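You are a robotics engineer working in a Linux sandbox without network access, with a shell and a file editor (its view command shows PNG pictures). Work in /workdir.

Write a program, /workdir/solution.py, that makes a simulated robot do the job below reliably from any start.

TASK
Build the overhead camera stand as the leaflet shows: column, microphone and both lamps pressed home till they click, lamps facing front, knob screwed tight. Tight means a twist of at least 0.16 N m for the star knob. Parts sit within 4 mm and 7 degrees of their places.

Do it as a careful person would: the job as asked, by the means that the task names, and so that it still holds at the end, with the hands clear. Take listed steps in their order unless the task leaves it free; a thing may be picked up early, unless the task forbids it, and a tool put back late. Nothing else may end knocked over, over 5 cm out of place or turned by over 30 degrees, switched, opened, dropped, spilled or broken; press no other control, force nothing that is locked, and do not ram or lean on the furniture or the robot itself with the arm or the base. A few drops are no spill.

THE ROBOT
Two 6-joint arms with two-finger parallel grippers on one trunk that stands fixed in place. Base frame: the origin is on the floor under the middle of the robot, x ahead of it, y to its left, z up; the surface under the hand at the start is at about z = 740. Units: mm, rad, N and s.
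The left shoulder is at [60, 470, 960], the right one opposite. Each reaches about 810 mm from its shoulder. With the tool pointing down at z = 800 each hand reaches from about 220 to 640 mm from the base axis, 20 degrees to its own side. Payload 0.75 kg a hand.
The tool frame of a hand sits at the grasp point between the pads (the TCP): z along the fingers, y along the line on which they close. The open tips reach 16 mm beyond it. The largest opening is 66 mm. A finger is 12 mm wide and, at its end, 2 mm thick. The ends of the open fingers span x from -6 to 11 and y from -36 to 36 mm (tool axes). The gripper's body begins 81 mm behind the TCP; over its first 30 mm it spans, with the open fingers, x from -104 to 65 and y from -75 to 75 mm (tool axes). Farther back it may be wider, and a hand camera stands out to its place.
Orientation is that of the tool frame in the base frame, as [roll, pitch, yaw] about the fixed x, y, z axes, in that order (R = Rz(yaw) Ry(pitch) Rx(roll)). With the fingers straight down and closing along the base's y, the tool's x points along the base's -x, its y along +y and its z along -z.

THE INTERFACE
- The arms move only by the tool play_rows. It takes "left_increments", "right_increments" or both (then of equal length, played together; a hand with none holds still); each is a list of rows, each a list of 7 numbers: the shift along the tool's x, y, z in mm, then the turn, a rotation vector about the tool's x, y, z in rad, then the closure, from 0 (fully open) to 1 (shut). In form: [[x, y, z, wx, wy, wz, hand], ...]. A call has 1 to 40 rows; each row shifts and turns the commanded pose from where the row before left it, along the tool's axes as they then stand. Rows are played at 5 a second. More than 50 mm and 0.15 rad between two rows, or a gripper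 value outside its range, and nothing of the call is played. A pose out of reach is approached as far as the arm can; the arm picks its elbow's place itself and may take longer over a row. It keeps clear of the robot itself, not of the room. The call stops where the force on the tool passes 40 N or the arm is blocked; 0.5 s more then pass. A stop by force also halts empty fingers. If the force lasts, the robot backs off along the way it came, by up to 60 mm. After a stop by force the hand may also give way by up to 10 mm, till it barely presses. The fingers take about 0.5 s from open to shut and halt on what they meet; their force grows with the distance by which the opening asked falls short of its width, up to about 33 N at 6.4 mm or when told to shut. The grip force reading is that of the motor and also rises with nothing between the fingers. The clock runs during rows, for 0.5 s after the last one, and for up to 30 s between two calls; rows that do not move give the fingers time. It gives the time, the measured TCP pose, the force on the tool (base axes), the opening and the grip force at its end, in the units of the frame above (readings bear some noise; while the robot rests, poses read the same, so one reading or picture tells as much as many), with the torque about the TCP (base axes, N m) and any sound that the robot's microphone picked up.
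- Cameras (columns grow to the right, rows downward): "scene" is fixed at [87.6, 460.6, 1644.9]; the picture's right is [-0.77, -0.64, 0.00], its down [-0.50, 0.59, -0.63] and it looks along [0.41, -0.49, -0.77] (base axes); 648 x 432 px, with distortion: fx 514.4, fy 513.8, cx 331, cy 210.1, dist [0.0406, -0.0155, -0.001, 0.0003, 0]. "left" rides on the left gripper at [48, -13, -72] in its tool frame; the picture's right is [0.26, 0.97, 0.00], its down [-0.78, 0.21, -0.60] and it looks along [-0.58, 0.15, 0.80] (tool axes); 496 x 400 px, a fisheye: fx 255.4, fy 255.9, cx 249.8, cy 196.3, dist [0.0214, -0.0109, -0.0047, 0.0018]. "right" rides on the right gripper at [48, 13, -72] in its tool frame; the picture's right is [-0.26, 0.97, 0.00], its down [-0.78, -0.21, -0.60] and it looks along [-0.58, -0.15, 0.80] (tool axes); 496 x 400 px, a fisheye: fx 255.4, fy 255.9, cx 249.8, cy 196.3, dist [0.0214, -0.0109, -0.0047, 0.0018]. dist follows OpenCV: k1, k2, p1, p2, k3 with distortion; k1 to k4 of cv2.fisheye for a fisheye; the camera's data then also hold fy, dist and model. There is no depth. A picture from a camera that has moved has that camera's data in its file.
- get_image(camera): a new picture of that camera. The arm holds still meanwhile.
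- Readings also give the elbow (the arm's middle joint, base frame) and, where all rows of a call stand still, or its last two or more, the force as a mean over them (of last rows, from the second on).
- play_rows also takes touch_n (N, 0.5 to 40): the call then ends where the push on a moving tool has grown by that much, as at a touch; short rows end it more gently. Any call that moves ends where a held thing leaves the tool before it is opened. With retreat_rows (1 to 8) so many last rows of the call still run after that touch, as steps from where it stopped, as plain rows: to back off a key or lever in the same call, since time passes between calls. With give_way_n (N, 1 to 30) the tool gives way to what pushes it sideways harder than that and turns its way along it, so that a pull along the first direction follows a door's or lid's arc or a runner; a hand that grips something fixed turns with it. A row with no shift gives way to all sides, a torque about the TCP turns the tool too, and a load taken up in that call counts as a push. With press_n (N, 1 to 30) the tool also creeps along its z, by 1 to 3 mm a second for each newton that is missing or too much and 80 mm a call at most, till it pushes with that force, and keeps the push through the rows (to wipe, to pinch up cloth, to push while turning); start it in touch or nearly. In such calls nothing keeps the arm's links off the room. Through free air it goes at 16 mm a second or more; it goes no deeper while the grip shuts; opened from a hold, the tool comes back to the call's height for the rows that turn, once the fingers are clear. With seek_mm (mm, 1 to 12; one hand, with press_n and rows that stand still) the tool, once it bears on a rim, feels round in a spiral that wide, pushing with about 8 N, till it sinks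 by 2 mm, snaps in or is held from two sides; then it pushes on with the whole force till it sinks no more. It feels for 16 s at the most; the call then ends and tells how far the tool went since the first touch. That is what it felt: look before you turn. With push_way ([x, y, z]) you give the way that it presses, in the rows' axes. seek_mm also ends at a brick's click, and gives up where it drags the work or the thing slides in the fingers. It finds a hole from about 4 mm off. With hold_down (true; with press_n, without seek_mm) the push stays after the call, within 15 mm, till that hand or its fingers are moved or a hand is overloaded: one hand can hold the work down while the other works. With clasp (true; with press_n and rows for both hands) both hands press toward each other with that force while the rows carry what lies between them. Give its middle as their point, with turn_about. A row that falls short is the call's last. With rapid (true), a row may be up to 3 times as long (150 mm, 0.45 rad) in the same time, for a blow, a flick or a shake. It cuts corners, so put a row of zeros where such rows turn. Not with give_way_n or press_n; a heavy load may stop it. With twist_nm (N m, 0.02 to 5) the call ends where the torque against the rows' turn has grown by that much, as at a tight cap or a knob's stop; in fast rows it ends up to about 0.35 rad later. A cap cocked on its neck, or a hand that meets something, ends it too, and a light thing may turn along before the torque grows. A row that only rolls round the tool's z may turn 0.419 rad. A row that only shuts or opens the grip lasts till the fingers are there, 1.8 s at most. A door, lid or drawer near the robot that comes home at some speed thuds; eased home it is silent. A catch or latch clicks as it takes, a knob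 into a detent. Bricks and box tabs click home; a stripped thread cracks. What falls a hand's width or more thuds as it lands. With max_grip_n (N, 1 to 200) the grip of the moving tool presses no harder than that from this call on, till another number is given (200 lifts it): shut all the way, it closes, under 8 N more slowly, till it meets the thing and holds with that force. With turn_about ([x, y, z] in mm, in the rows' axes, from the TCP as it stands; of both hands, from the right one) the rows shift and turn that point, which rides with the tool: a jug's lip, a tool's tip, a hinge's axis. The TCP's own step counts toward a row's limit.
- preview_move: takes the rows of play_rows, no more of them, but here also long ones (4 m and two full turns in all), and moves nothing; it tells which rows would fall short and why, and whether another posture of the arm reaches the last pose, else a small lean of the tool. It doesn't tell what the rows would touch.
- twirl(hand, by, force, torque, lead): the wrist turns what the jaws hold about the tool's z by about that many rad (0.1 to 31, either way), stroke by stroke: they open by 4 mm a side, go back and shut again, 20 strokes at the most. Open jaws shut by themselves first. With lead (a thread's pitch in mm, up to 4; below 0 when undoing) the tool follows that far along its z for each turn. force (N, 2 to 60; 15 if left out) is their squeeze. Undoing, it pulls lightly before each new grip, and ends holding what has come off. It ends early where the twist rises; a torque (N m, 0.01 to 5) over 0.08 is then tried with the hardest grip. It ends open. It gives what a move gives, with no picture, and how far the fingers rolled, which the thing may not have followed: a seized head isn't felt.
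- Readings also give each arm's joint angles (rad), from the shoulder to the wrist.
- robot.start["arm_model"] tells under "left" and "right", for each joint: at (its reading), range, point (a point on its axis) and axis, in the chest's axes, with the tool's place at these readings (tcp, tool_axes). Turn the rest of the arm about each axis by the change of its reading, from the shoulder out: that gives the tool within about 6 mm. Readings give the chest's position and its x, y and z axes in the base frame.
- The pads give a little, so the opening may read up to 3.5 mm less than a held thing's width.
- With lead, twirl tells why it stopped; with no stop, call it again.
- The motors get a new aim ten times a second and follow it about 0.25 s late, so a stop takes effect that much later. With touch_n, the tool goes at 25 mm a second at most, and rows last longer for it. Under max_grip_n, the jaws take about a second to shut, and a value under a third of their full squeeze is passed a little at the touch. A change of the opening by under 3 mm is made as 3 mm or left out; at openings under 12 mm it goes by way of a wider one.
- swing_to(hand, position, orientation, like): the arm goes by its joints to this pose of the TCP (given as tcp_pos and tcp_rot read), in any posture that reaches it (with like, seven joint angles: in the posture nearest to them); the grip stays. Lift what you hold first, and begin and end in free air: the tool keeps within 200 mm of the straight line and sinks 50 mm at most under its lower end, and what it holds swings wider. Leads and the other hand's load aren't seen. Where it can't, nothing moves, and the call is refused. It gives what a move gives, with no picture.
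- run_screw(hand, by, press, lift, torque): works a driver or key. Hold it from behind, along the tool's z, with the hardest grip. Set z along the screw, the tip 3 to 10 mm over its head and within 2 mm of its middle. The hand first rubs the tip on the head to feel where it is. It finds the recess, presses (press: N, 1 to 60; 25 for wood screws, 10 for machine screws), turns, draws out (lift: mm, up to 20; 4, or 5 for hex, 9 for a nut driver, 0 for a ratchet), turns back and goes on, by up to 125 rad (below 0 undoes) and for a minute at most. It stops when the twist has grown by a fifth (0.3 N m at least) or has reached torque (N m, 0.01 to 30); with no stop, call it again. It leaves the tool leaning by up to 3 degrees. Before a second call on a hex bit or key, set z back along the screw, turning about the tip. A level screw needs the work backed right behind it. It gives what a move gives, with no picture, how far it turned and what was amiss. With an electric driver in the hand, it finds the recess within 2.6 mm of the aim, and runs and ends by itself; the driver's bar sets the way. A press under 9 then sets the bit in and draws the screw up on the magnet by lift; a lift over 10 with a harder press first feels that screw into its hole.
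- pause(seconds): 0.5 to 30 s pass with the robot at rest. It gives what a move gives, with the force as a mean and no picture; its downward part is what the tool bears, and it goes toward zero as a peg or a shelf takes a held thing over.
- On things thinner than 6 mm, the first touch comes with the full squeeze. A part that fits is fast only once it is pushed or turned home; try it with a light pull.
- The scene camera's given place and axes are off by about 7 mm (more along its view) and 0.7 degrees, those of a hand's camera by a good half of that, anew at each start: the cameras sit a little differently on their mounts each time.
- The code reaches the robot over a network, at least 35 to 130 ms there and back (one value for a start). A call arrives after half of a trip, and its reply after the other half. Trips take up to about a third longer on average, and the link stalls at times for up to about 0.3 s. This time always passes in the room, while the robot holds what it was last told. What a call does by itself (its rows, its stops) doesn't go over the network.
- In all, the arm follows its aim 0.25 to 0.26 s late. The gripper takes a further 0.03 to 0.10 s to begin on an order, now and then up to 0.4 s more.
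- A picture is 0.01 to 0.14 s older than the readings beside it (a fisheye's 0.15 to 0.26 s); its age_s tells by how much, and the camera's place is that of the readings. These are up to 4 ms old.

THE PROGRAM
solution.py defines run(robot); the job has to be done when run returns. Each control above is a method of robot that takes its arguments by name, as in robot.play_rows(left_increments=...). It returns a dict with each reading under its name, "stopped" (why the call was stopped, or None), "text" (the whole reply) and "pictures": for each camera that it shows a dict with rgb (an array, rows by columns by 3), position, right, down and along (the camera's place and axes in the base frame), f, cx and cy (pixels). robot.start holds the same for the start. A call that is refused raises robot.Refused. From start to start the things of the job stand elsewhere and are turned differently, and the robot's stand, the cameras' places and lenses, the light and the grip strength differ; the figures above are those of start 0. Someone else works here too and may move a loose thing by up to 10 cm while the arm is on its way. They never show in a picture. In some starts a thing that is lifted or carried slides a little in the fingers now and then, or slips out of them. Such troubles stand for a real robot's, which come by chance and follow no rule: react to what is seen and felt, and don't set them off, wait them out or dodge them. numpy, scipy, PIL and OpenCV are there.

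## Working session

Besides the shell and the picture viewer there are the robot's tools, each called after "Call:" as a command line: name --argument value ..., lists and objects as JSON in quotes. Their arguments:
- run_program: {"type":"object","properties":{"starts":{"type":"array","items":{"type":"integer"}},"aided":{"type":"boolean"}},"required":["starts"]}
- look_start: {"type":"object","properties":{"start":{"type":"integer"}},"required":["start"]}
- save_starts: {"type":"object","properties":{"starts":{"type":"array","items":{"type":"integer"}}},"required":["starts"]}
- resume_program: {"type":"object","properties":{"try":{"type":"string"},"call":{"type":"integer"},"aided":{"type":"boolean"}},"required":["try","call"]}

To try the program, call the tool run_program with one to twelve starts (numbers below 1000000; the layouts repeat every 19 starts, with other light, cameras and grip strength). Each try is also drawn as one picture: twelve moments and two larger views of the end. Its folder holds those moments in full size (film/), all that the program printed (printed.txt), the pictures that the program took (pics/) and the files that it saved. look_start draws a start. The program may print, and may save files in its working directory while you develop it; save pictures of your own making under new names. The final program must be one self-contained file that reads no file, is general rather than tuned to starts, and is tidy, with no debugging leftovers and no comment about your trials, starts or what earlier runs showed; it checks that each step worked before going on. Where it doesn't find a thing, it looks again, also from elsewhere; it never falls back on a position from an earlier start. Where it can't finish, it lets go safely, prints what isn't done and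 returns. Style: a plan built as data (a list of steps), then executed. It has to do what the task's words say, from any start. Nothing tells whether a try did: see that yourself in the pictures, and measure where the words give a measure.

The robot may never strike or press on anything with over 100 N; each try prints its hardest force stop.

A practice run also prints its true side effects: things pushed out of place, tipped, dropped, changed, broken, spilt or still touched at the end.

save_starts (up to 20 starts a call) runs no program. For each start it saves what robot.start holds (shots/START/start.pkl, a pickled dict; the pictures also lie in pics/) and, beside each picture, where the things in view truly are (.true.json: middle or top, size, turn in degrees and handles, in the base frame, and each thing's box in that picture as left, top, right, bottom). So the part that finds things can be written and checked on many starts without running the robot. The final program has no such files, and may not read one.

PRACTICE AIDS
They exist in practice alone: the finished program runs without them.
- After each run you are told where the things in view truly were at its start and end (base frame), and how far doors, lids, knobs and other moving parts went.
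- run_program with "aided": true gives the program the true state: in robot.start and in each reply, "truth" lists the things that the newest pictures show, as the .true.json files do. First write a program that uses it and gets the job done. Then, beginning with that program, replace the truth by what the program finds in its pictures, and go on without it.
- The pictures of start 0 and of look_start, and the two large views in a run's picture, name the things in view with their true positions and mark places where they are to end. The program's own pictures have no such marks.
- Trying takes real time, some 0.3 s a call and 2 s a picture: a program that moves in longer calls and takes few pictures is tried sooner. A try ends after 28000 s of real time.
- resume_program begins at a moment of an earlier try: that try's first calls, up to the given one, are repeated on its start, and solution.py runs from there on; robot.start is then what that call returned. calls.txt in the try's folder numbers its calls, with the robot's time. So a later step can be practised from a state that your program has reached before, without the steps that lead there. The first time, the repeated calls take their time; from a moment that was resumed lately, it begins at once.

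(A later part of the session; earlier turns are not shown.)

```bash
cd /workdir; cat src/a_geom.py src/b_shape.py src/d_view.py
```

```text
import cv2
import numpy as np
from scipy.spatial.transform import Rotation

EX, EY, EZ = np.eye(3)


# ---------------------------------------------------------------- geometry
def unit(v):
    return v / np.maximum(np.linalg.norm(v, axis=-1, keepdims=True), 1e-9)


def norm(v):
    return float(np.linalg.norm(v))


def rot(w):
    return cv2.Rodrigues(np.array(w, float))[0]


def rotvec(R):
    return Rotation.from_matrix(R).as_rotvec()


def turn(axis, degrees):
    return rot(np.asarray(axis) * np.radians(degrees))


def pose(p=(0, 0, 0), R=None):
    T = np.eye(4)
    T[:3, 3] = p
    if R is not None:
        T[:3, :3] = R
    return T


def flat(x, y, z, yaw=0.0):
    return pose((x, y, z), turn(EZ, yaw))


def inv(T):
    return pose(-T[:3, :3].T @ T[:3, 3], T[:3, :3].T)


def carry(T, points):
    return np.asarray(points, float) @ T[:3, :3].T + T[:3, 3]


def nudged(T, d):
    """T shifted by d[:3] and turned about its own origin by d[3:], both in the outer axes."""
    return pose(T[:3, 3] + d[:3], rot(d[3:6]) @ T[:3, :3])


def shifted(T, v):
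    return pose(T[:3, 3] + v, T[:3, :3])


def gap(A, B):
    """The nudge that takes B to A."""
    return np.r_[A[:3, 3] - B[:3, 3], rotvec(A[:3, :3] @ B[:3, :3].T)]


def apart(A, B):
    d = gap(A, B)
    return norm(d[:3]), float(np.degrees(norm(d[3:])))


def yaw_of(T):
    return float(np.degrees(np.arctan2(T[1, 0], T[0, 0])))


def tilt_of(T):
    return float(np.degrees(np.arccos(np.clip(T[2, 2], -1, 1))))


def wrap(angle, period=360.0):
    return (angle + period / 2) % period - period / 2


# ---------------------------------------------------------------- shapes
class Solid:
    """A box, an upright cylinder or a ball, given by its bounds, with at most one pocket."""

    def __init__(self, kind, lo, hi, paint=None, pocket=None):
        self.kind, self.paint, self.pocket = kind, paint, pocket
        self.lo, self.hi = np.array(lo, float), np.array(hi, float)
        self.mid, self.half = (self.lo + self.hi) / 2, (self.hi - self.lo) / 2

    def span(self, eye, rays):
        """Where the lines eye + t * rays enter and leave."""
        o = eye - self.mid
        d = np.where(np.abs(rays) < 1e-9, 1e-9, rays)
        t0, t1 = (-self.half - o) / d, (self.half - o) / d
        enter, leave = np.minimum(t0, t1).max(1), np.maximum(t0, t1).min(1)
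        if self.kind != 'box':
            k = 3 if self.kind == 'ball' else 2
            a, b = (d[:, :k] ** 2).sum(1), d[:, :k] @ o[:k]
            disc = b * b - a * (o[:k] @ o[:k] - self.half[0] ** 2)
            root = np.sqrt(np.maximum(disc, 0))
            enter = np.maximum(enter, (-b - root) / a)
            leave = np.where(disc > 0, np.minimum(leave, (-b + root) / a), -np.inf)
        return enter, leave

    def hit(self, eye, rays):
        """The first t at which each line is in the material, inf where it misses."""
        enter, leave = self.span(eye, rays)
        if self.pocket is not None:
            a, b = self.pocket.span(eye, rays)
            enter = np.where((a <= enter + 1e-6) & (b > enter), b, enter)
        return np.where((leave > enter + 1e-6) & (enter > 0), enter, np.inf)

    def distance(self, points):
        d = np.abs(points - self.mid)
        if self.kind == 'ball':
            return np.linalg.norm(d, axis=1) - self.half[0]
        if self.kind == 'round':
            d = np.c_[np.hypot(d[:, 0], d[:, 1]) - self.half[0], d[:, 2] - self.half[2]]
        else:
            d = d - self.half
        return np.linalg.norm(np.maximum(d, 0), axis=1) + np.minimum(d.max(1), 0)


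class Shape:
    """Solids, and points along the lines that they show in a picture."""

    def __init__(self, pitch=2.0):
        self.pitch, self.solids, self.limbs, self.lines = pitch, [], [], []
        self.packed = None

    def _add(self, points, along, n1, n2, fillet, weight):
        n = len(points)
        cols = [np.broadcast_to(v, (n, 3)) for v in (points, along, n1, n2)]
        self.lines.append(np.c_[np.hstack(cols), np.tile([fillet, weight, len(self.lines)], (n, 1))])

    def line(self, a, b, n1=EZ, n2=EZ, fillet=0.0, weight=1.0):
        a, b = np.array(a, float), np.array(b, float)
        length = norm(b - a)
        trim = min(0.3 * length, 1.0 + fillet) / length
        s = np.linspace(trim, 1 - trim, max(2, int(length / self.pitch + 0.37)))[:, None]
        self._add(a + s * (b - a), unit(b - a), n1, n2, fillet, weight)

    def ring(self, x, y, z, r, up=1.0, out=1.0, fillet=0.0, weight=1.0):
        a = np.linspace(0, 2 * np.pi, max(12, int(6.28 * r / self.pitch)), endpoint=False)
        radial = np.c_[np.cos(a), np.sin(a), 0 * a]
        self._add(r * radial + [x, y, z], np.cross(EZ, radial), up * EZ,
                  out * radial if out else up * EZ, fillet, weight)

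    def frame(self, x, y, z, sx, sy, up=1.0, out=1.0, fillet=0.0, weight=1.0):
        c = np.array([x, y, z])
        for n, t, a, b in ((EX, EY, sx, sy), (EY, EX, sy, sx)):
            for s in (-1, 1):
                m = c + s * n * a / 2
                self.line(m - t * b / 2, m + t * b / 2, up * EZ, out * s * n if out else up * EZ, fillet, weight)

    def posts(self, x, y, sx, sy, z0, z1, out=1.0, fillet=0.0, weight=1.0):
        for i in (-1, 1):
            for j in (-1, 1):
                px, py = x + i * sx / 2, y + j * sy / 2
                self.line((px, py, z0), (px, py, z1), out * i * EX, out * j * EY, fillet, weight)

    def box(self, x, y, sx, sy, z0, z1, paint, fillet=0.0, hole=None, foot=0.5, weight=1.0):
        """hole is (sx, sy, floor); foot is the weight of the lower edges."""
        self.frame(x, y, z1, sx, sy, 1, 1, fillet, weight)
        self.posts(x, y, sx, sy, z0, z1, 1, fillet, weight)
        if foot:
            self.frame(x, y, z0, sx, sy, -1, 1, fillet, foot)
        pocket = None
        if hole:
            hx, hy, floor = hole
            self.frame(x, y, z1, hx, hy, 1, -1, 0, weight)
            pocket = Solid('box', (x - hx / 2, y - hy / 2, floor), (x + hx / 2, y + hy / 2, z1 + 1))
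        self.solids.append(Solid('box', (x - sx / 2, y - sy / 2, z0), (x + sx / 2, y + sy / 2, z1), paint, pocket))

    def drum(self, x, y, r, z0, z1, paint, fillet=0.0, bore=None, top=1.0, foot=0.5, side=1.0):
        if top:
            self.ring(x, y, z1, r, 1, 1, fillet, top)
        if foot:
            self.ring(x, y, z0, r, -1, 1, fillet, foot)
        pocket = None
        if bore:
            self.ring(x, y, z1, bore, 1, -1)
            self.ring(x, y, z0, bore, -1, -1)
            pocket = Solid('round', (x - bore, y - bore, z0 - 1), (x + bore, y + bore, z1 + 1))
        self.solids.append(Solid('round', (x - r, y - r, z0), (x + r, y + r, z1), paint, pocket))
        if side:
            self.limbs.append((self.solids[-1], side))

    def ball(self, z, r, paint):
        self.solids.append(Solid('ball', (-r, -r, z - r), (r, r, z + r), paint))
        self.limbs.append((self.solids[-1], 1.0))

    def outline(self, eye):
        """Points, directions, weights and line numbers of the lines that face the eye (own axes)."""
        if self.packed is None:
            self.packed = np.vstack(self.lines)
        L = self.packed
        P, D, n1, n2, r = L[:, 0:3], L[:, 3:6], L[:, 6:9], L[:, 9:12], L[:, 12:13]
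        axis = P - r * (n1 + n2)
        sight = unit(eye - axis)
        a, b = (sight * n1).sum(1), (sight * n2).sum(1)
        graze = unit(np.cross(D, sight))
        graze *= np.sign((graze * (n1 + n2)).sum(1, keepdims=True))
        crease = np.minimum(a, b) > 0.05
        P = axis + r * np.where(crease[:, None], unit(n1 + n2), graze)
        weight = L[:, 13] * (np.maximum(a, b) > 0.08) * np.where(crease & (r[:, 0] > 0.9), 0.4, 1.0)
        out = [np.c_[P, D, weight, L[:, 14]]]
        for k, (s, w) in enumerate(self.limbs):
            number, radius, v = len(self.lines) + 2 * k, s.half[0], eye - s.mid
            if s.kind == 'ball':
                c = min(radius / norm(v), 0.99)
                e1 = unit(np.cross(v, [0.31, 0.52, 0.8]))
                t = np.linspace(0, 2 * np.pi, 32, endpoint=False)[:, None]
                radial = np.cos(t) * e1 + np.sin(t) * np.cross(unit(v), e1)
                points = s.mid + radius * (c * unit(v) + np.sqrt(1 - c * c) * radial)
                out.append(np.c_[points, np.cross(unit(v), radial), np.tile([w, number], (32, 1))])
                continue
            c = min(radius / max(norm(v[:2]), 1e-6), 1.0)
            z = np.linspace(-1, 1, max(2, int(2 * s.half[2] / self.pitch)))[:, None] * (s.half[2] - 1) * EZ
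            for side in (0, 1):
                t = np.arctan2(v[1], v[0]) + (2 * side - 1) * np.arccos(c)
                points = s.mid + z + radius * np.array([np.cos(t), np.sin(t), 0])
                out.append(np.c_[points, np.tile([0, 0, 1, w * (c < 0.8), number + side], (len(z), 1))])
        out = np.vstack(out)
        return out[:, :3], out[:, 3:6], out[:, 6], out[:, 7].astype(int)

    def hit(self, eye, rays):
        return np.array([s.hit(eye, rays) for s in self.solids])

    def distance(self, points):
        return np.min([s.distance(points) for s in self.solids], axis=0)


# ---------------------------------------------------------------- pictures
class View:
    """One picture, its lens, and the camera's pose as far as it is known."""

    def __init__(self, picture):
        self.rgb = np.asarray(picture['rgb'])
        self.height, self.width = self.rgb.shape[:2]
        self.focal = np.array([picture['f'], picture.get('fy', picture['f'])], float)
        self.centre = np.array([picture['cx'], picture['cy']], float)
        self.dist = np.array(picture.get('dist', np.zeros(5)), float)
        self.fisheye = picture.get('model') == 'fisheye'
        axes = np.array([picture[k] for k in ('right', 'down', 'along')], float).T
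        self.T = pose(picture['position'], Rotation.from_matrix(axes).as_matrix())
        self.smooth = cv2.GaussianBlur(self.rgb.astype(np.float32), (0, 0), 0.7)
        self.free = np.zeros((self.height, self.width), np.uint8)
        self.free[3:-3, 3:-3] = 1
        if self.fisheye:
            v, u = np.indices(self.free.shape)
            self.free[np.hypot(u - self.centre[0], v - self.centre[1]) > 1.03 * self.focal[0]] = 0

    def pixels(self, points):
        """Pixels of points in the outer frame."""
        x = (np.asarray(points, float) - self.T[:3, 3]) @ self.T[:3, :3]
        k = self.dist
        if self.fisheye:
            r = np.maximum(np.hypot(x[..., 0], x[..., 1]), 1e-9)
            t = np.minimum(np.arctan2(r, x[..., 2]), 1.6)
            s = t * t
            xy = x[..., :2] * (t * (1 + s * (k[0] + s * (k[1] + s * (k[2] + s * k[3])))) / r)[..., None]
        else:
            a, b = np.moveaxis(np.clip(x[..., :2] / np.maximum(x[..., 2:], 1e-3), -1.2, 1.2), -1, 0)
            s = a * a + b * b
            g = 1 + s * (k[0] + s * (k[1] + s * k[4]))
            xy = np.stack([a * g + 2 * k[2] * a * b + k[3] * (s + 2 * a * a),
                           b * g + k[2] * (s + 2 * b * b) + 2 * k[3] * a * b], -1)
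        return xy * self.focal + self.centre

    def rays(self, pixels):
        xy = (np.asarray(pixels, float).reshape(-1, 2) - self.centre) / self.focal
        k = self.dist
        if self.fisheye:
            r = np.maximum(np.linalg.norm(xy, axis=1), 1e-9)
            t = r
            for _ in range(4):
                s = t * t
                t = r / (1 + s * (k[0] + s * (k[1] + s * (k[2] + s * k[3]))))
            x = np.c_[xy * (np.sin(t) / r)[:, None], np.cos(t)]
        else:
            x = unit(np.c_[cv2.undistortPoints(xy[:, None], np.eye(3), k)[:, 0], np.ones(len(xy))])
        return x @ self.T[:3, :3].T

    def on_level(self, pixels, z):
        d = self.rays(pixels)
        return self.T[:3, 3] + d * ((z - self.T[2, 3]) / np.minimum(d[:, 2], -1e-3))[:, None]

    def at(self, image, uv):
        """An image's values at these pixels, zero outside."""
        u, v = np.rint(uv[..., 0]).astype(int), np.rint(uv[..., 1]).astype(int)
        inside = (u >= 0) & (u < self.width) & (v >= 0) & (v < self.height)
        values = image[np.clip(v, 0, self.height - 1), np.clip(u, 0, self.width - 1)]
        return values * (inside if values.ndim == inside.ndim else inside[..., None])

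    def hidden(self, points, bodies, slack=1.2):
        """Which points lie behind one of the bodies, given as (shape, pose)."""
        eye = self.T[:3, 3]
        rays = points - eye
        reach = 1 - slack / np.linalg.norm(rays, axis=1)
        out = np.zeros(len(points), bool)
        for shape, T in bodies:
            out |= shape.hit(carry(inv(T), eye), rays @ T[:3, :3]).min(0) < reach
        return out

    def marks(self, shape, T, others=(), spacing=3.0):
        """The points of a shape's lines that this picture shows."""
        P, D, weight, line = shape.outline(carry(inv(T), self.T[:3, 3]))
        index = np.nonzero(weight > 0)[0]
        X = carry(T, P[index])
        uv = self.pixels(X)
        step = self.pixels(X + 0.5 * D[index] @ T[:3, :3].T) - uv
        scale = 2 * np.linalg.norm(step, axis=1) * shape.pitch
        stride = np.clip(np.rint(spacing / np.maximum(scale, 0.1)), 1, 8).astype(int)
        keep = (self.at(self.free, uv) > 0) & (index % stride == 0)
        keep[keep] = ~self.hidden(X[keep], [(shape, T), *others])
        index, along = index[keep], unit(step[keep])
        return dict(index=index, local=P[index], uv=uv[keep], normal=along[:, ::-1] * [-1, 1],
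                    weight=weight[index], line=line[index])

    def edges(self, m, reach):
        """Offsets along each mark's normal, and how strong an edge lies at each."""
        d = np.arange(-reach - 1, reach + 1.01, 0.5)
        spots = (m['uv'][:, None] + d[None, :, None] * m['normal'][:, None]).astype(np.float32)
        along = (m['normal'][:, None, ::-1] * [1, -1]).astype(np.float32)
        colour = sum(cv2.remap(self.smooth, spots + s * along, None, cv2.INTER_LINEAR,
                               borderMode=cv2.BORDER_REPLICATE) for s in (-1, 0, 1)) / 3
        slope = (colour[:, 2:] - colour[:, :-2]) / np.sqrt(colour[:, 1:-1].mean(2, keepdims=True) + 12)
        total, count = slope.copy(), np.ones(len(slope))
        same = (m['line'][1:] == m['line'][:-1]) & (np.linalg.norm(np.diff(m['uv'], axis=0), axis=1) < 9)
        total[1:] += slope[:-1] * same[:, None, None]
        total[:-1] += slope[1:] * same[:, None, None]
        count[1:] += same
        count[:-1] += same
        slope = total / count[:, None, None]
        grey = slope.mean(2, keepdims=True)
        strength = np.sqrt(grey[..., 0] ** 2 + 2.0 * ((slope - grey) ** 2).mean(2))
        return d[1:-1], strength * self.at(self.free, spots[:, 1:-1])

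    def match(self, m, spread):
        """For each mark the offset of the likeliest edge, and how clear that edge is (0 to 1)."""
        d, s = self.edges(m, np.ceil(2.2 * spread + 1))
        a, b, c = s[:, :-2], s[:, 1:-1], s[:, 2:]
        clear = np.where((b > a) & (b >= c) & (a > 0) & (c > 0), b * b / (b * b + 0.25 ** 2), 0)
        best = np.argmax(clear * b ** 0.3 * np.exp(-0.5 * (d[1:-1] / spread) ** 2), axis=1)
        rows = np.arange(len(s))
        a, b, c = a[rows, best], b[rows, best], c[rows, best]
        return d[1:-1][best] + 0.25 * (a - c) / np.minimum(a - 2 * b + c, -1e-6), clear[rows, best]

    def pull(self, X, normal):
        """How far a point's pixel moves along the normal for each mm that the point moves."""
        uv = self.pixels(X)
        return np.stack([((self.pixels(X + 0.01 * e) - uv) * normal).sum(1) * 100 for e in np.eye(3)], 1)
```

```bash
cd /workdir; cat exp/base.py exp/kin.py exp/mdl.py
```

```text
import numpy as np, pickle, cv2, time
from scipy.spatial.transform import Rotation as Rot
def rpy(v): return Rot.from_euler('xyz',v).as_matrix()
def rv(v): return Rot.from_rotvec(v).as_matrix()
def logr(R): return Rot.from_matrix(R).as_rotvec()
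DOWN=np.diag([-1.,1,-1])
def down(yaw=0,pitch=0,roll=0): return rv([0,0,np.radians(yaw)])@rv([0,-np.radians(pitch),0])@rv([np.radians(roll),0,0])@DOWN
class X:
    def __init__(s,robot):
        s.r=robot; s.last=robot.start; s.log=[('start',None,robot.start)]
        s.cmd={h:s.meas(h) for h in('left','right')}; s.g={'left':0.,'right':0.}
    def meas(s,h): return np.array(s.last[h+'_tcp_pos'],float),rpy(s.last[h+'_tcp_rot'])
    def call(s,name,**k):
        o=getattr(s.r,name)(**k); s.log.append((name,k,o))
        if 'left_tcp_pos' in o: s.last=o
        return o
    def go(s,h,p,R=None,g=None,step=30,astep=.12,frommeas=False,**k):
        p0,R0=s.meas(h) if frommeas else s.cmd[h]; p=np.array(p,float)
        if R is None:R=R0
        if g is not None:s.g[h]=g
        w=logr(R0.T@R); n=max(1,int(np.ceil(max(np.linalg.norm(p-p0)/step,np.linalg.norm(w)/astep))))
        rows=[[*((R0@rv(w*i/n)).T@(p-p0)/n),*(w/n),s.g[h]] for i in range(n)]
        rows=[[float(x) for x in r] for r in rows]
        for i in range(0,n,40): o=s.call('play_rows',**{h+'_increments':rows[i:i+40]},**k)
        s.cmd[h]=(p,R); q,Q=s.meas(h)
        s.note(h,"to",p.round(1),'err',(q-p).round(1),np.degrees(logr(Q@R.T)).round(1),'F',o[h+'_wrist_force'],'w',o[h+'_grip_width'],o[h+'_grip_force'],o['stopped'],list(o.get('pictures',{})),'t',o['clock'])
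        return o
    def pic(s,c):
        s.call('pause',seconds=0.5)
        return s.call('get_image',camera=c)
    def save(s): pickle.dump(s.log,open('log.pkl','wb'))
def truth(o): 
    T={}
    for t in o['truth']: T.setdefault(t['name'],[]).append(t)
    return T
def lookat(x,h,P,d,yaw,pitch=0,roll=0,zmin=830,safe=960,pic=True):
    R=down(yaw,pitch,roll); a=R@np.array([-.55,.149 if h=='left' else -.149,.823])
    p=np.array(P,float)-d*a
    if p[2]<zmin: p=p-a*(zmin-p[2])/-a[2]
    if safe:
        p0,R0=x.cmd[h]
        if p0[2]<safe: x.go(h,[p0[0],p0[1],safe])
        w=logr(R0.T@R)
        if np.linalg.norm(w)>1.5: x.go(h,[p[0],p[1],safe],down(0),step=45,astep=.14)
        x.go(h,[p[0],p[1],max(safe,p[2])],R,step=45,astep=.14)
    x.go(h,p,R)
    if pic: return x.pic(h)
def _note(s,*a): open('notes.txt','a').write(' '.join(str(b) for b in a)+'\n')
X.note=_note
def _raw(s,h,rows,label='',**k):
    o=s.call('play_rows',**{h+'_increments':[[float(v) for v in r]+[s.g[h]] for r in rows]},**k)
    std=('clock','left_','right_','chest','left joints','right joints')
    s.note(label,k,o[h+'_tcp_pos'],o[h+'_tcp_rot'],'F',o[h+'_wrist_force'],o.get(h+'_mean force'),'t',o['clock'],o['stopped'],[l for l in o['text'].split('\n') if not l.startswith(std)])
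    return o
X.raw=_raw
import numpy as np
from base import rv,logr,rpy
SH={'left':np.array([60.,470,960]),'right':np.array([60.,-470,960])}
SG={'left':np.array([-1,1,1,-1,1,-1.]),'right':np.ones(6)}
def Rz(a): c,s=np.cos(a),np.sin(a); return np.array([[c,-s,0],[s,c,0],[0,0,1.]])
def Ry(a): c,s=np.cos(a),np.sin(a); return np.array([[c,0,s],[0,1,0],[-s,0,c]])
def fk(h,q,jac=False):
    q=np.array(q)*SG[h]; R0=Rz(q[0]); R1=R0@Ry(q[1]); e=SH[h]+R1@[59.55,0,300]; R2=R1@Ry(q[2]); w=e+R2@[0,0,300]
    R3=R2@Rz(q[3]); R4=R3@Ry(q[4]); R=R4@Rz(q[5]); p=w+R[:,2]*199.8
    if not jac: return p,R
    ax=np.array([[0,0,1],R0[:,1],R0[:,1],R2[:,2],R3[:,1],R[:,2]])*SG[h][:,None]; pt=np.array([SH[h],SH[h],e,w,w,w])
    return p,R,np.vstack([np.cross(ax,p-pt).T,ax.T])
def ik(h,p,R,q0):
    q=np.array(q0,float)
    for _ in range(30):
        a,A,J=fk(h,q,True); e=np.r_[p-a,logr(R@A.T)]
        if np.abs(e*[1,1,1,200,200,200]).max()<.01:break
        d=np.linalg.lstsq(J,e,rcond=None)[0]; q+=d/max(1,np.abs(d).max()/.3)
    return q
def jq(o,h): return np.array(o[h+'_joint angles'])[[0,1,3,4,5,6]]
import sys,pickle,json
for f in ('a_geom','b_shape','d_view'): exec(open(f'/workdir/src/{f}.py').read())
np.set_printoptions(precision=2,suppress=True,linewidth=170)
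D=dict(pl_t=12,pl_f=2,so_y=22,so_w=40,so_h=21,ho_x=50,ho_y=-40,ho_sx=53,ho_sy=31,ho_z=28,ho_w=4,
 bo_t=18, sp_w=30,sp_h=22, bar_t=10,bar_w=36,bar_l=194,hub_w=30,hub_h=22,hub_z=20,lp_x=80,lp_w=8,lp_z=18,
 la_x=36,la_y=28,la_z=36,la_f=2,led_x=30,led_z0=5,led_z1=31,
 bm_y1=65,bm_y0=-100,bm_w=36,bm_t=10,bh_z=20,cw_y=50,cw_r=4,cw_z=30,mp_y=-60,mp_r=3.5,mp_z=20,tr_y=-125,tr_x=70,tr_sy=52,tr_z=18,tr_w=4,tr_f=4,th_x=10,th_r=13,
 co_w=20,co_z=148,st_r=4,st_z=160, ba_x=44,ba_y=22,ba_z=75,ba_f=3, w_r=18,w_z=24,w_b=5,w_f=.5,
 mi_r=6.5,mi_R=10.5,mi_c=35.5, kn_r=16.5,kn_z0=16,kn_z=27,kf_r=15,kf_z=5,kn_n=8,kn_f=1.5,
 ca_x=60,ca_y=42,ca_z=28,ca_f=3,sc_x=-6,sc_sx=40,sc_sy=34,bu_x=22,bu_d=12,bu_r=3.5)
def shapes(d):
    class N: pass
    p=N(); p.__dict__.update(d); S={}
    s=S['base']=Shape(); s.box(0,0,160,140,0,p.pl_t,'dark',p.pl_f,foot=.3); s.box(0,p.so_y,p.so_w,p.so_w,p.pl_t,52,'dark',hole=(p.so_h,p.so_h,p.pl_t)); s.box(p.ho_x,p.ho_y,p.ho_sx,p.ho_sy,p.pl_t,p.ho_z,'dark',hole=(p.ho_sx-2*p.ho_w,p.ho_sy-2*p.ho_w,p.pl_t))
    s=S['board']=Shape(3); s.box(0,0,250,250,0,p.bo_t,'wood',foot=.3)
    for n,z in(('short',22),('long',40)): s=S[n]=Shape(); s.box(0,0,p.sp_w,p.sp_w,0,z,n,hole=(p.sp_h,p.sp_h,-1))
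    s=S['bar']=Shape(); s.box(0,0,p.bar_l,p.bar_w,0,p.bar_t,'metal'); s.box(0,0,p.hub_w,p.hub_w,p.bar_t,p.hub_z,'metal',hole=(p.hub_h,p.hub_h,-1))
    for x in(-1,1): s.box(x*p.lp_x,0,p.lp_w,p.lp_w,p.bar_t,p.lp_z,'metal')
    s=S['lamp']=Shape(); s.box(0,0,p.la_x,p.la_y,0,p.la_z,'dark',p.la_f)
    c=[(-p.led_x/2,-14,p.led_z0),(p.led_x/2,-14,p.led_z0),(p.led_x/2,-14,p.led_z1),(-p.led_x/2,-14,p.led_z1)]
    for i in range(4): s.line(c[i],c[i-1],-EY,-EY)
    s=S['boom']=Shape(); s.box(0,(p.bm_y0+p.bm_y1)/2,p.bm_w,p.bm_y1-p.bm_y0,0,p.bm_t,'metal'); s.box(0,0,p.hub_w,p.hub_w,p.bm_t,p.bh_z,'metal',hole=(p.hub_h,p.hub_h,-1))
    s.drum(0,p.cw_y,p.cw_r,p.bm_t,p.cw_z,'metal'); s.drum(0,p.mp_y,p.mp_r,p.bm_t,p.mp_z,'metal')
    s.box(0,p.tr_y,p.tr_x,p.tr_sy,0,p.tr_z,'dark',hole=(p.tr_x-2*p.tr_w,p.tr_sy-2*p.tr_w,p.tr_f)); s.ring(p.th_x,p.tr_y,p.tr_f,p.th_r,1,-1)
    s=S['column']=Shape(); s.box(0,0,p.co_w,p.co_w,0,p.co_z,'metal'); s.drum(0,0,p.st_r,p.co_z,p.st_z,'metal')
    s=S['battery']=Shape(); s.box(0,0,p.ba_x,p.ba_y,0,p.ba_z,'teal',p.ba_f)
    s=S['weight']=Shape(); s.drum(0,0,p.w_r,0,p.w_z,'yellow',p.w_f,bore=p.w_b)
    s=S['mic']=Shape(); s.drum(0,0,p.mi_r,0,p.mi_c-8,'dark',top=0); s.ball(p.mi_c,p.mi_R,'metal')
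    s=S['knob']=Shape(); s.drum(0,0,p.kn_r,p.kn_z0,p.kn_z,'red',p.kn_f); s.drum(0,0,p.kf_r,0,p.kf_z,'dark'); s.drum(0,0,p.kn_n,p.kf_z,p.kn_z0,'dark',top=0,foot=0)
    s=S['camera']=Shape(); s.box(0,0,p.ca_x,p.ca_y,0,p.ca_z,'white',p.ca_f); s.frame(p.sc_x,0,p.ca_z,p.sc_sx,p.sc_sy,1,0)
    for k in(-1,0,1): s.ring(p.bu_x,k*p.bu_d,p.ca_z,p.bu_r,1,0)
    return S
KIND={'camera stand base':'base','battery pack':'battery','short spacer':'short','long spacer':'long','lamp bar':'bar','camera boom':'boom','counterweight':'weight','small camera':'camera','square column':'column','little lamp':'lamp','star knob':'knob','microphone':'mic','boom parts board':'board','column parts board':'board'}
def bodies_from(truth):
    B=[]
    for t in truth:
        k=KIND.get(t['name'])
        if k is None: continue
        T=flat(*t['centre'][:2],758 if k=='camera' else t['foot_top_z'][0],t['yaw'])
        if k=='boom': T=T@flat(0,44,0)
        B.append([k,T])
    return B
def fingermask(views):
    g=np.percentile([v.rgb.max(2) for v in views],85,axis=0); m=(g<75).astype(np.uint8)
    m=cv2.morphologyEx(m,cv2.MORPH_OPEN,np.ones((3,3)))
    return cv2.dilate(m,np.ones((9,9)))
def draw(v,bodies,zoom=3,box=None,flip=True):
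    im=cv2.resize((255*(v.rgb[...,::-1]/255.)**.7).astype(np.uint8),None,fx=zoom,fy=zoom,interpolation=cv2.INTER_CUBIC)
    for i,(s,T) in enumerate(bodies):
        m=v.marks(s,T,bodies[:i]+bodies[i+1:])
        for u in m['uv']: cv2.circle(im,tuple(np.rint((u+.5)*zoom*4-2).astype(int)),3,(0,255,0),-1,cv2.LINE_AA,2)
    if box is not None:
        u,w,r=box; im=cv2.getRectSubPix(im,(int(2*r*zoom),int(2*r*zoom)),(u*zoom,w*zoom))
    return cv2.rotate(im,cv2.ROTATE_180) if flip else im
```

```bash
cd /workdir; cat exp/fing0.py exp/fing1.py exp/cal.py; cat solution.py | head -60; python3 -c "
import pickle
d=pickle.load(open('exp/ba.pkl','rb'))
print(type(d)); 
print(d[0] if isinstance(d,(tuple,list)) else d.keys())"
```

```text
from mdl import *
from kin import rpy
sys.path.insert(0,'/workdir'); from mont import mont
FV=[]
for s in (2,5,15):
    L=pickle.load(open(f'/workdir/runs/006_start{s}/log.pkl','rb'))
    for i,(n,k,o) in enumerate(L[:32]):
        if n=='pause': last=o
        if n=='get_image':
            h=k['camera']; v=View(o['pictures'][h]); v.T=inv(pose(last[h+'_tcp_pos'],rpy(last[h+'_tcp_rot'])))@v.T; v.w=last[h+'_grip_width']; v.h=h; v.s=s; FV.append(v)
if __name__=='__main__':
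    for v in FV[:14]: print(v.s,v.h,v.w,v.T[:3,3],end='|')
    for v in FV[14::14]+FV[15::14]: print(v.s,v.h,v.w,v.T[:3,3])
    ims=[]
    for v in [FV[1],FV[7],FV[13],FV[8]]:
        im=cv2.resize((255*(v.rgb[...,::-1]/255.)**.55).astype(np.uint8),None,fx=1.8,fy=1.8,interpolation=cv2.INTER_CUBIC)
        for u in range(0,496,50): cv2.putText(im,str(u),(int(u*1.8),12),0,.4,(0,0,255)); cv2.putText(im,str(u),(0,int(u*1.8)),0,.4,(0,0,255))
        for u in range(0,496,50):
            for w in range(0,400,50): cv2.circle(im,(int(u*1.8),int(w*1.8)),1,(0,0,255),-1)
        for z in (0,16):
            for sy in(-1,1): cv2.circle(im,tuple(np.rint(v.pixels([0,sy*v.w/2,z])*1.8).astype(int)),3,(0,255,0),-1)
        ims.append(im)
    mont(ims,'../tmp/a.png',2)
from fing0 import *
from scipy.optimize import least_squares
# finger params (x, y beyond the inner face, z)
P0=dict(xa=0,xb=7,yt=2,ya=0,xr=-17,zr=-62,yr=0,xo=24,yo=24,zo=-40,xi=17,yi=0,zi=-24,cx=20,cz=-44,cr=11,cy0=0,cy1=26,xq=-17,yq=25)
def pieces(p,w,s):
    tip=[(p['xa'],p['ya'],16),(p['xb'],p['ya'],16),(p['xb'],p['yt'],16),(p['xa'],p['yt'],16)]
    A=np.array(tip+[(p['xr'],p['yr'],p['zr']),(p['xo'],p['yo'],p['zo']),(p['xi'],p['yi'],p['zi']),(p['xq'],p['yq'],p['zr'])],float)
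    a=np.linspace(0,2*np.pi,24,endpoint=False)
    B=np.vstack([np.c_[p['cx']+p['cr']*np.cos(a),0*a+y,p['cz']+p['cr']*np.sin(a)] for y in(p['cy0'],p['cy1'])])
    C=np.vstack([B,[(p['xr'],p['yr'],p['zr']),(p['xq'],p['yq'],p['zr'])]])
    return [(X+[0,w/2,0])*[1,s,1] for X in(A,C)]
def sd(T,X,pts):
    x=carry(inv(T),X); u=x[:,:2]/np.maximum(x[:,2:],2); h=u[cv2.convexHull(u.astype(np.float32),returnPoints=False)[:,0]]
    e=unit(np.roll(h,-1,0)-h); n=np.c_[e[:,1],-e[:,0]]
    return (pts@n.T-(h*n).sum(1)).max(1)
for v in FV:
    g=v.smooth.mean(2); m=(g<85).astype(np.uint8)
    cs=np.vstack([c[:,0] for c in cv2.findContours(m,cv2.RETR_EXTERNAL,cv2.CHAIN_APPROX_NONE)[0]])
    mm=m.copy(); mm[v.free==0]=0; cs=np.vstack([c[:,0] for c in cv2.findContours(mm,cv2.RETR_EXTERNAL,cv2.CHAIN_APPROX_NONE)[0] if len(c)>250])[::4].astype(float)
    ok=(v.at(cv2.erode(v.free,np.ones((9,9))),cs)>0)&(cs[:,1]<335)&(cs[:,1]>110); cs=cs[ok]
    gb=cv2.GaussianBlur(g,(0,0),1.5); n=unit(np.c_[v.at(cv2.Sobel(gb,-1,1,0),cs),v.at(cv2.Sobel(gb,-1,0,1),cs)])
    r,c=v.match(dict(uv=cs,normal=n,line=np.arange(len(cs))),1.5); cs=(cs+r[:,None]*n)[c>.9]
    x=v.rays(cs)@v.T[:3,:3]; v.pts=x[:,:2]/x[:,2:]; v.k=255*x[:,2]**1.5; v.cs=cs
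cams=sorted({(v.s,v.h) for v in FV}); keys=list(P0); T0={c:[v for v in FV if (v.s,v.h)==c][0].T for c in cams}
def camT(x,c): i=len(keys)+6*cams.index(c); return nudged(T0[c],np.r_[x[i:i+3],x[i+3:i+6]/1000])
def res(x):
    p=dict(zip(keys,x)); out=[]
    for v in FV:
        T=camT(x,(v.s,v.h)); out.append(np.min([sd(T,X,v.pts) for s in(-1,1) for X in pieces(p,v.w,s)],0)*v.k)
    m=x[len(keys):].reshape(-1,6)
    pri=np.r_[(m[:,:3]/2.5).ravel(),(m[:,3:]/4).ravel(),(x[:len(keys)]-list(P0.values()))/10,(camT(x,(2,'right'))[0,3]-46)*3,(camT(x,(2,'left'))[0,3]-47.5)*3]
    r=np.concatenate(out); return np.r_[np.sign(r)*np.sqrt(np.log1p((r/SC)**2))*min(SC,1),pri*2]
x=np.r_[list(P0.values()),np.zeros(36)].astype(float)
for SC in (15,5,1.5,.7): x=least_squares(res,x,max_nfev=14,diff_step=None,x_scale=1).x
p=dict(zip(keys,x)); print({k:round(float(a),1) for k,a in p.items()}); print(cams); print(x[len(keys):].reshape(-1,6))
ims=[]
for v in [FV[i] for i in(1,7,13,8,14,19,28,33)]:
    T=camT(x,(v.s,v.h)); im=(255*(v.rgb[...,::-1]/255.)**.55).astype(np.uint8).copy(); vv,uu=np.indices(im.shape[:2]); r=v.rays(np.c_[uu.ravel(),vv.ravel()])@v.T[:3,:3]
    d=np.min([sd(T,X,r[:,:2]/np.maximum(r[:,2:],.05)) for s in(-1,1) for X in pieces(p,v.w,s)],0)*255*np.maximum(r[:,2],0)**1.5
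    im[(np.abs(d)<.5).reshape(im.shape[:2])]=(0,255,0); ims.append(im)
mont(ims,'../tmp/a.png',4)
from mdl import *
from kin import fk,ik,jq,rpy,SG
from scipy.optimize import least_squares
L=pickle.load(open('/workdir/runs/004_start2/log.pkl','rb')); D2,B,C=pickle.load(open('ba.pkl','rb'))
def grav(h,q):
    p,R,J=fk(h,q,True); qq=q*SG[h]; w=p-R[:,2]*199.8
    from kin import SH,Rz,Ry
    e=SH[h]+Rz(qq[0])@Ry(qq[1])@[59.55,0,300]; ax=J[3:].T; pt=[SH[h],SH[h],e,w,w,w]
    ms=[(.8,(SH[h]+e)/2*1,1),(.8,(e+w)/2,2),(.9,w+R[:,2]*90,5)]
    return np.array([sum(m*np.cross(c-pt[j],[0,0,-9.81])@ax[j] for m,c,k in ms if k>=j) for j in range(6)])/1000
for h in('right','left'):
    ids=[i for i in C if L[i][1]['camera']==h]; Q=[];M=[]
    for i in ids:
        o=L[i-1][2]; T=pose(o[h+'_tcp_pos'],rpy(o[h+'_tcp_rot'])); Q.append(ik(h,T[:3,3],T[:3,:3],jq(o,h))); M.append(inv(T)@View(L[i][2]['pictures'][h]).T)
    M0=M[0]; G=[grav(h,q) for q in Q]; print(M0[:3,3])
    def res(x,joint=False):
        out=[]
        for i,q,g in zip(ids,Q,G):
            qt=q+x[:6]/1000+g*np.r_[0,x[12:14],x[15],x[14],0]/1000; p,R,J=fk(h,qt,True); Tt=C[i]@inv(nudged(M0,np.r_[x[6:9],x[9:12]/1000])); d=gap(Tt,pose(p,R))
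            out.append(np.r_[np.linalg.solve(J,d)*1000,d[:3],np.degrees(d[3:])] if joint else d*[1,1,1,200,200,200])
        return np.array(out) if joint else np.r_[np.ravel(out),x[6:9]/4,x[9:12]/7,x[12:]/30]
    r=least_squares(res,np.zeros(16),loss='soft_l1'); print(h,r.x.round(1))
    for i,q,g,e in zip(ids,Q,G,res(r.x,True)): print(i,'q',q[3:].round(1),'g',g[3:5].round(2),'dq',e[:6].round(0),e[6:].round(1))
import numpy as np, pickle, cv2, time
from scipy.spatial.transform import Rotation as Rot
def rpy(v): return Rot.from_euler('xyz',v).as_matrix()
def rv(v): return Rot.from_rotvec(v).as_matrix()
def logr(R): return Rot.from_matrix(R).as_rotvec()
DOWN=np.diag([-1.,1,-1])
def down(yaw=0,pitch=0,roll=0): return rv([0,0,np.radians(yaw)])@rv([0,-np.radians(pitch),0])@rv([np.radians(roll),0,0])@DOWN
class X:
    def __init__(s,robot):
        s.r=robot; s.last=robot.start; s.log=[('start',None,robot.start)]
        s.cmd={h:s.meas(h) for h in('left','right')}; s.g={'left':0.,'right':0.}
    def meas(s,h): return np.array(s.last[h+'_tcp_pos'],float),rpy(s.last[h+'_tcp_rot'])
    def call(s,name,**k):
        o=getattr(s.r,name)(**k); s.log.append((name,k,o))
        if 'left_tcp_pos' in o: s.last=o
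        return o
    def go(s,h,p,R=None,g=None,step=30,astep=.12,frommeas=False,**k):
        p0,R0=s.meas(h) if frommeas else s.cmd[h]; p=np.array(p,float)
        if R is None:R=R0
        if g is not None:s.g[h]=g
        w=logr(R0.T@R); n=max(1,int(np.ceil(max(np.linalg.norm(p-p0)/step,np.linalg.norm(w)/astep))))
        rows=[[*((R0@rv(w*i/n)).T@(p-p0)/n),*(w/n),s.g[h]] for i in range(n)]
        rows=[[float(x) for x in r] for r in rows]
        for i in range(0,n,40): o=s.call('play_rows',**{h+'_increments':rows[i:i+40]},**k)
        s.cmd[h]=(p,R); q,Q=s.meas(h)
        s.note(h,"to",p.round(1),'err',(q-p).round(1),np.degrees(logr(Q@R.T)).round(1),'F',o[h+'_wrist_force'],'w',o[h+'_grip_width'],o[h+'_grip_force'],o['stopped'],list(o.get('pictures',{})),'t',o['clock'])
        return o
    def pic(s,c):
        s.call('pause',seconds=0.5)
        return s.call('get_image',camera=c)
    def save(s): pickle.dump(s.log,open('log.pkl','wb'))
def truth(o): 
    T={}
    for t in o['truth']: T.setdefault(t['name'],[]).append(t)
    return T
def lookat(x,h,P,d,yaw,pitch=0,roll=0,zmin=830,safe=960,pic=True):
    R=down(yaw,pitch,roll); a=R@np.array([-.55,.149 if h=='left' else -.149,.823])
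    p=np.array(P,float)-d*a
    if p[2]<zmin: p=p-a*(zmin-p[2])/-a[2]
    if safe:
        p0,R0=x.cmd[h]
        if p0[2]<safe: x.go(h,[p0[0],p0[1],safe])
        w=logr(R0.T@R)
        if np.linalg.norm(w)>1.5: x.go(h,[p[0],p[1],safe],down(0),step=45,astep=.14)
        x.go(h,[p[0],p[1],max(safe,p[2])],R,step=45,astep=.14)
    x.go(h,p,R)
    if pic: return x.pic(h)
def _note(s,*a): open('notes.txt','a').write(' '.join(str(b) for b in a)+'\n')
X.note=_note
def _raw(s,h,rows,label='',**k):
    o=s.call('play_rows',**{h+'_increments':[[float(v) for v in r]+[s.g[h]] for r in rows]},**k)
    std=('clock','left_','right_','chest','left joints','right joints')
    s.note(label,k,o[h+'_tcp_pos'],o[h+'_tcp_rot'],'F',o[h+'_wrist_force'],o.get(h+'_mean force'),'t',o['clock'],o['stopped'],[l for l in o['text'].split('\n') if not l.startswith(std)])
    return o
X.raw=_raw
import numpy as np
SH={'left':np.array([60.,470,960]),'right':np.array([60.,-470,960])}
SG={'left':np.array([-1,1,1,-1,1,-1.]),'right':np.ones(6)}
def Rz(a): c,s=np.cos(a),np.sin(a); return np.array([[c,-s,0],[s,c,0],[0,0,1.]])
def Ry(a): c,s=np.cos(a),np.sin(a); return np.array([[c,0,s],[0,1,0],[-s,0,c]])
<class 'tuple'>
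{'pl_t': np.float64(16.358704091576573), 'pl_f': np.float64(6.548793024164489), 'so_y': np.float64(19.832533231577628), 'so_w': np.float64(39.599810403480376), 'so_h': np.float64(20.555042550660367), 'ho_x': np.float64(49.76330912300564), 'ho_y': np.float64(-45.12773788516032), 'ho_sx': np.float64(54.53449658812679), 'ho_sy': np.float64(31.058131165902875), 'ho_z': np.float64(32.81910398448254), 'ho_w': np.float64(2.904704974008224), 'bo_t': 18, 'sp_w': np.float64(29.470533961937985), 'sp_h': np.float64(20.68290928376838), 'bar_t': np.float64(11.94621358920058), 'bar_w': np.float64(36.21495297333846), 'bar_l': np.float64(193.88488118656073), 'hub_w': np.float64(30.889065998128462), 'hub_h': np.float64(22.652490701562318), 'hub_z': np.float64(25.622808118931797), 'lp_x': np.float64(77.901428682006), 'lp_w': np.float64(9.17201555781257), 'lp_z': np.float64(19.783265538625145), 'la_x': np.float64(35.72261363351332), 'la_y': np.float64(27.74455133435756), 'la_z': np.float64(36.046665307984185), 'la_f': np.float64(1.7323812373265148), 'led_x': np.float64(30.61688477361721), 'led_z0': np.float64(5.213532792732374), 'led_z1': np.float64(32.64028845543591), 'bm_y1': np.float64(79.23805363960383), 'bm_y0': np.float64(-89.33288852885924), 'bm_w': np.float64(36.17851808983616), 'bm_t': np.float64(12.041222665531494), 'bh_z': np.float64(25.900827960363923), 'cw_y': np.float64(59.30997441769179), 'cw_r': np.float64(4.776752822866341), 'cw_z': np.float64(28.50688569221713), 'mp_y': np.float64(-55.403493504838735), 'mp_r': np.float64(3.618045640863428), 'mp_z': np.float64(19.705136545817066), 'tr_y': np.float64(-112.80447073579681), 'tr_x': np.float64(69.8405848473411), 'tr_sy': np.float64(51.953088750663376), 'tr_z': np.float64(15.906281283651916), 'tr_w': np.float64(2.6974564716348413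), 'tr_f': np.float64(4.200747949832747), 'th_x': np.float64(11.704929620774017), 'th_r': np.float64(12.779862280202066), 'co_w': np.float64(20.071311300819616), 'co_z': np.float64(145.90897949881222), 'st_r': np.float64(3.3304707027236065), 'st_z': np.float64(159.87102405813553), 'ba_x': np.float64(43.57289114491633), 'ba_y': np.float64(21.854725071245433), 'ba_z': np.float64(75.13752955360889), 'ba_f': np.float64(3.9804429042738296), 'w_r': np.float64(17.778202253686548), 'w_z': np.float64(23.930704499098837), 'w_b': np.float64(4.935026866430951), 'w_f': 0.01, 'mi_r': np.float64(7.680302600497616), 'mi_R': np.float64(11.22894313097994), 'mi_c': np.float64(34.30001302020293), 'kn_r': np.float64(17.229205145343204), 'kn_z0': np.float64(14.113756143004254), 'kn_z': np.float64(27.108069489837284), 'kf_r': np.float64(16.188137956054167), 'kf_z': np.float64(3.667091985224484), 'kn_n': np.float64(7.983454223641619), 'kn_f': np.float64(2.539014359519215), 'ca_x': np.float64(60.02211975626617), 'ca_y': np.float64(42.04573907730892), 'ca_z': np.float64(28.14573432905759), 'ca_f': np.float64(2.876685186710804), 'sc_x': np.float64(-5.9836698142625355), 'sc_sx': np.float64(40.46619849776855), 'sc_sy': np.float64(31.83723895539762), 'bu_x': np.float64(21.80891151769495), 'bu_d': np.float64(11.497125619332197), 'bu_r': np.float64(3.2939244313788816)}
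```

```bash
cd /workdir; cat shots/4/pics/000_scene.true.json | head -c 6000; python3 -c "
import pickle
s=pickle.load(open('shots/4/start.pkl','rb'))
print(s.keys()); print(s['arm_model']); print(s['text'][:1500]); print({k:(v if k!='rgb' else v.shape) for k,v in s['pictures']['left'].items()})"
```

```text
{"time_s": 0.0, "things": [{"name": "camera stand base", "centre": [510.0, -80.0, 766.0], "size": [160.0, 140.0, 52.0], "yaw": -83.0, "tilt": 0, "foot_top_z": [740.0, 792.0], "box": [244, 219, 330, 278]}, {"name": "battery pack", "centre": [550.0, -390.0, 781.0], "size": [44.0, 22.0, 75.0], "yaw": -90.0, "tilt": 0, "foot_top_z": [744.0, 819.0], "box": [370, 173, 388, 201]}, {"name": "short spacer", "centre": [568.0, 126.0, 769.0], "size": [30.0, 30.0, 22.0], "yaw": -83.0, "tilt": 0, "foot_top_z": [758.0, 780.0], "box": [187, 249, 206, 268]}, {"name": "lamp bar", "centre": [481.0, 186.0, 779.0], "size": [194.0, 36.0, 26.0], "yaw": -83.0, "tilt": 0, "foot_top_z": [766.0, 792.0], "box": [142, 265, 230, 318]}, {"name": "long spacer", "centre": [560.0, 196.0, 778.0], "size": [30.0, 30.0, 40.0], "yaw": -83.0, "tilt": 0, "foot_top_z": [758.0, 798.0], "box": [158, 256, 180, 282]}, {"name": "camera boom", "centre": [471.0, -240.0, 781.0], "size": [70.0, 218.0, 30.0], "yaw": -90.0, "tilt": 0, "foot_top_z": [766.0, 796.0], "box": [320, 199, 388, 256]}, {"name": "counterweight", "centre": [514.0, -463.0, 760.0], "size": [36.0, 36.0, 24.0], "yaw": 107.0, "tilt": 41, "foot_top_z": [735.0, 785.0], "box": [400, 186, 415, 200]}, {"name": "small camera", "centre": [390.0, -380.0, 766.0], "size": [60.0, 42.0, 39.0], "yaw": -90.0, "tilt": 0, "foot_top_z": [747.0, 786.0], "box": [400, 211, 429, 235]}, {"name": "square column", "centre": [552.0, 265.0, 824.0], "size": [20.0, 20.0, 160.0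], "yaw": -83.0, "tilt": 0, "foot_top_z": [744.0, 903.0], "box": [133, 270, 148, 295]}, {"name": "little lamp", "centre": [396.0, 222.0, 776.0], "size": [36.0, 28.0, 36.0], "yaw": -83.0, "tilt": 0, "foot_top_z": [758.0, 794.0], "box": [175, 306, 200, 334]}, {"name": "little lamp", "centre": [406.0, 132.0, 776.0], "size": [36.0, 28.0, 36.0], "yaw": -83.0, "tilt": 0, "foot_top_z": [758.0, 794.0], "box": [214, 286, 237, 313]}, {"name": "star knob", "centre": [460.0, -320.0, 771.0], "size": [36.0, 36.0, 27.0], "yaw": -90.0, "tilt": 0, "foot_top_z": [758.0, 785.0], "box": [371, 209, 385, 226]}, {"name": "microphone", "centre": [450.0, -364.0, 768.0], "size": [21.0, 21.0, 46.0], "yaw": 173.0, "tilt": 85, "foot_top_z": [755.0, 780.0], "box": [388, 207, 401, 222]}, {"name": "boom parts board", "centre": [465.0, -320.0, 753.0], "size": [250.0, 250.0, 26.0], "yaw": -90.0, "tilt": 0, "foot_top_z": [740.0, 766.0], "box": [310, 185, 447, 272]}, {"name": "column parts board", "centre": [476.0, 186.0, 753.0], "size": [250.0, 250.0, 26.0], "yaw": -83.0, "tilt": 0, "foot_top_z": [740.0, 766.0], "box": [127, 244, 270, 366]}, {"name": "leaflet", "centre": [775.0, -346.0, 873.0], "size": [420.0, 193.0, 265.0], "yaw": -71.0, "tilt": 0, "foot_top_z": [740.0, 1005.0], "box": [249, 56, 385, 214]}]}dict_keys(['stopped', 'text', 'clock', 'left_tcp_pos', 'left_tcp_rot', 'left_wrist_force', 'left_ft_torque', 'left_grip_width', 'left_grip_force', 'left_joint angles', 'left_elbow', 'right_tcp_pos', 'right_tcp_rot', 'right_wrist_force', 'right_ft_torque', 'right_grip_width', 'right_grip_force', 'right_joint angles', 'right_elbow', 'chest position', 'chest axes', 'pictures', 'arm_model'])
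{'left': {'at': [0.94754, 0.48939, 0.0, 1.11649, -0.00157, 1.55003, 0.94597], 'range': [[-3.05433, 3.05433], [-1.81514, 1.22173], [0.0, 0.0], [0.03491, 3.10669], [-3.05433, 3.05433], [-1.8326, 2.19911], [-3.05433, 3.05433]], 'point': [[60.0, 470.0, -48.0], [60.0, 470.0, 0.0], [60.0, 470.0, 0.0], [173.0, 312.8, 236.8], [289.7, 150.5, 229.8], [348.0, 69.4, 226.3], [347.3, 70.7, 121.5]], 'axis': [[0.0, 0.0, -1.0], [0.8119, 0.5837, 0.0], [0.0, 0.0, 0.0], [0.8119, 0.5837, 0.0], [-0.5834, 0.8114, 0.0351], [0.812, 0.5837, 0.0016], [0.0071, -0.0126, 0.9999]], 'slides': [False, False, False, False, False, False, False], 'tcp': [346.7, 71.9, 26.6], 'tool_axes': [[-1.0, 0.0007, 0.0063], [0.0008, 0.9999, 0.0126], [-0.0063, 0.0126, -0.9999]]}, 'right': {'at': [0.35517, 0.27175, 0.0, 1.46608, 0.00052, 1.41529, 0.35343], 'range': [[-3.05433, 3.05433], [-1.81514, 1.22173], [0.0, 0.0], [0.03491, 3.10669], [-3.05433, 3.05433], [-1.8326, 2.19911], [-3.05433, 3.05433]], 'point': [[60.0, -470.0, -48.1], [60.0, -470.0, 0.0], [60.0, -470.0, 0.0], [189.3, -422.0, 273.0], [374.2, -353.5, 239.8], [466.7, -319.2, 223.1], [465.5, -319.6, 118.4]], 'axis': [[0.0, 0.0, 1.0], [-0.3477, 0.9376, 0.0], [0.0, 0.0, 0.0], [-0.3477, 0.9376, 0.0], [0.9246, 0.3429, -0.1662], [-0.3477, 0.9376, 0.0005], [-0.0109, -0.0035, -0.9999]], 'slides': [False, False, False, False, False, False, False], 'tcp': [464.6, -319.9, 23.4], 'tool_axes': [[-0.9999, -0.0009, 0.0101], [-0.0009, 1.0, -0.0035], [-0.0101, -0.0035, -0.9999]]}}
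clock: 0.0
left_tcp_pos: [346.7, 71.9, 986.5]
left_tcp_rot: [3.129, -0.007, -3.141]
left_wrist_force: [-0.1, 0.0, 0.3]
left_ft_torque: [-0.02, 0.02, 0.0]
left_grip_width: 65.9
left_grip_force: 0.1
left_joint angles: [0.948, 0.489, 0.0, 1.117, -0.002, 1.55, 0.946]
left_elbow: [172.9, 313.0, 1197.1]
right_tcp_pos: [464.7, -319.8, 983.4]
right_tcp_rot: [-3.138, -0.01, -3.14]
right_wrist_force: [0.0, -0.6, -0.6]
right_ft_torque: [-0.01, -0.03, 0.0]
right_grip_width: 65.9
right_grip_force: 0.0
right_joint angles: [0.354, 0.272, 0.0, 1.466, 0.0, 1.415, 0.353]
right_elbow: [188.9, -421.8, 1233.1]
chest position: [-0.1, 0.0, 960.0]
chest axes: [[1.0, 0.0, 0.0], [0.0, 1.0, 0.0], [0.0, 0.0, 1.0]]
{'position': array([ 298.2,   58.6, 1059.4]), 'right': array([-0.2561,  0.9666,  0.0136]), 'down': array([0.7796, 0.1981, 0.5941]), 'along': array([ 0.5715,  0.1627, -0.8042]), 'f': 255.4, 'cx': 249.8, 'cy': 196.3, 'fy': 255.9, 'dist': array([ 0.0214, -0.0109, -0.0047,  0.0018]), 'model': 'fisheye', 'age_s': 0.192, 'rgb': (400, 496, 3)}
```

View /workdir/start0/pics/000_scene.png

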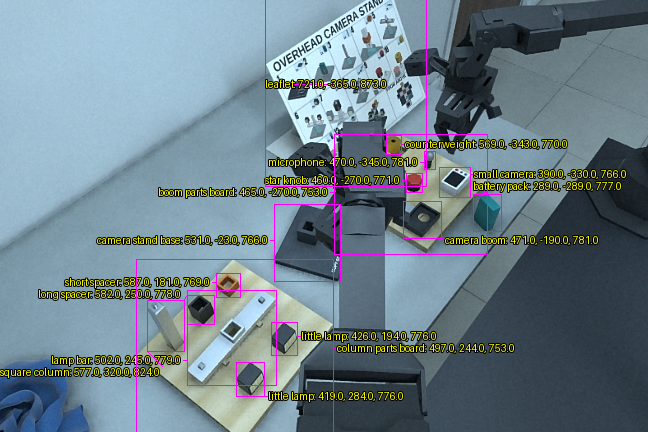

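```bash
cd /workdir; ls runs/003_start0 runs/003_start0/pics | head -50; ls tmp; cat mont.py; cat runs/006_start2/calls.txt | head -5; ls runs/006_start2 runs/006_start2/film
```

```text
runs/003_start0:
calls.txt
film
film.png
log.pkl
pics
printed.txt
solution.py

runs/003_start0/pics:
000_left.json
000_left.png
000_right.json
000_right.png
000_scene.json
000_scene.png
003_right.json
003_right.png
007_right.json
007_right.png
010_right.json
010_right.png
014_right.json
014_right.png
017_right.json
017_right.png
021_right.json
021_right.png
a.png
b.png
c.png
import sys, cv2, numpy as np
def mont(files, out, cols, scale=1.0):
    ims=[cv2.imread(f) if isinstance(f,str) else f for f in files]
    ims=[cv2.resize(i,None,fx=scale,fy=scale,interpolation=cv2.INTER_CUBIC if scale>1 else cv2.INTER_AREA) for i in ims]
    h=max(i.shape[0] for i in ims); w=max(i.shape[1] for i in ims)
    rows=(len(ims)+cols-1)//cols
    M=np.zeros((rows*h,cols*w,3),np.uint8)
    for k,i in enumerate(ims):
        M[k//cols*h:k//cols*h+i.shape[0],k%cols*w:k%cols*w+i.shape[1]]=i
    cv2.imwrite(out,M)
if __name__=='__main__':
    mont(sys.argv[4:],sys.argv[1],int(sys.argv[2]),float(sys.argv[3]))
1 4.0 s play_rows
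2 7.3 s play_rows
3 8.7 s play_rows
4 9.7 s pause
5 9.8 s get_image
runs/006_start2:
calls.txt
film
film.png
log.pkl
notes.txt
pics
printed.txt
solution.py

runs/006_start2/film:
00_0s.png
01_18s.png
02_30s.png
03_47s.png
04_58s.png
05_76s.png
06_87s.png
07_105s.png
08_117s.png
09_139s.png
10_155s.png
11_180s.png
```

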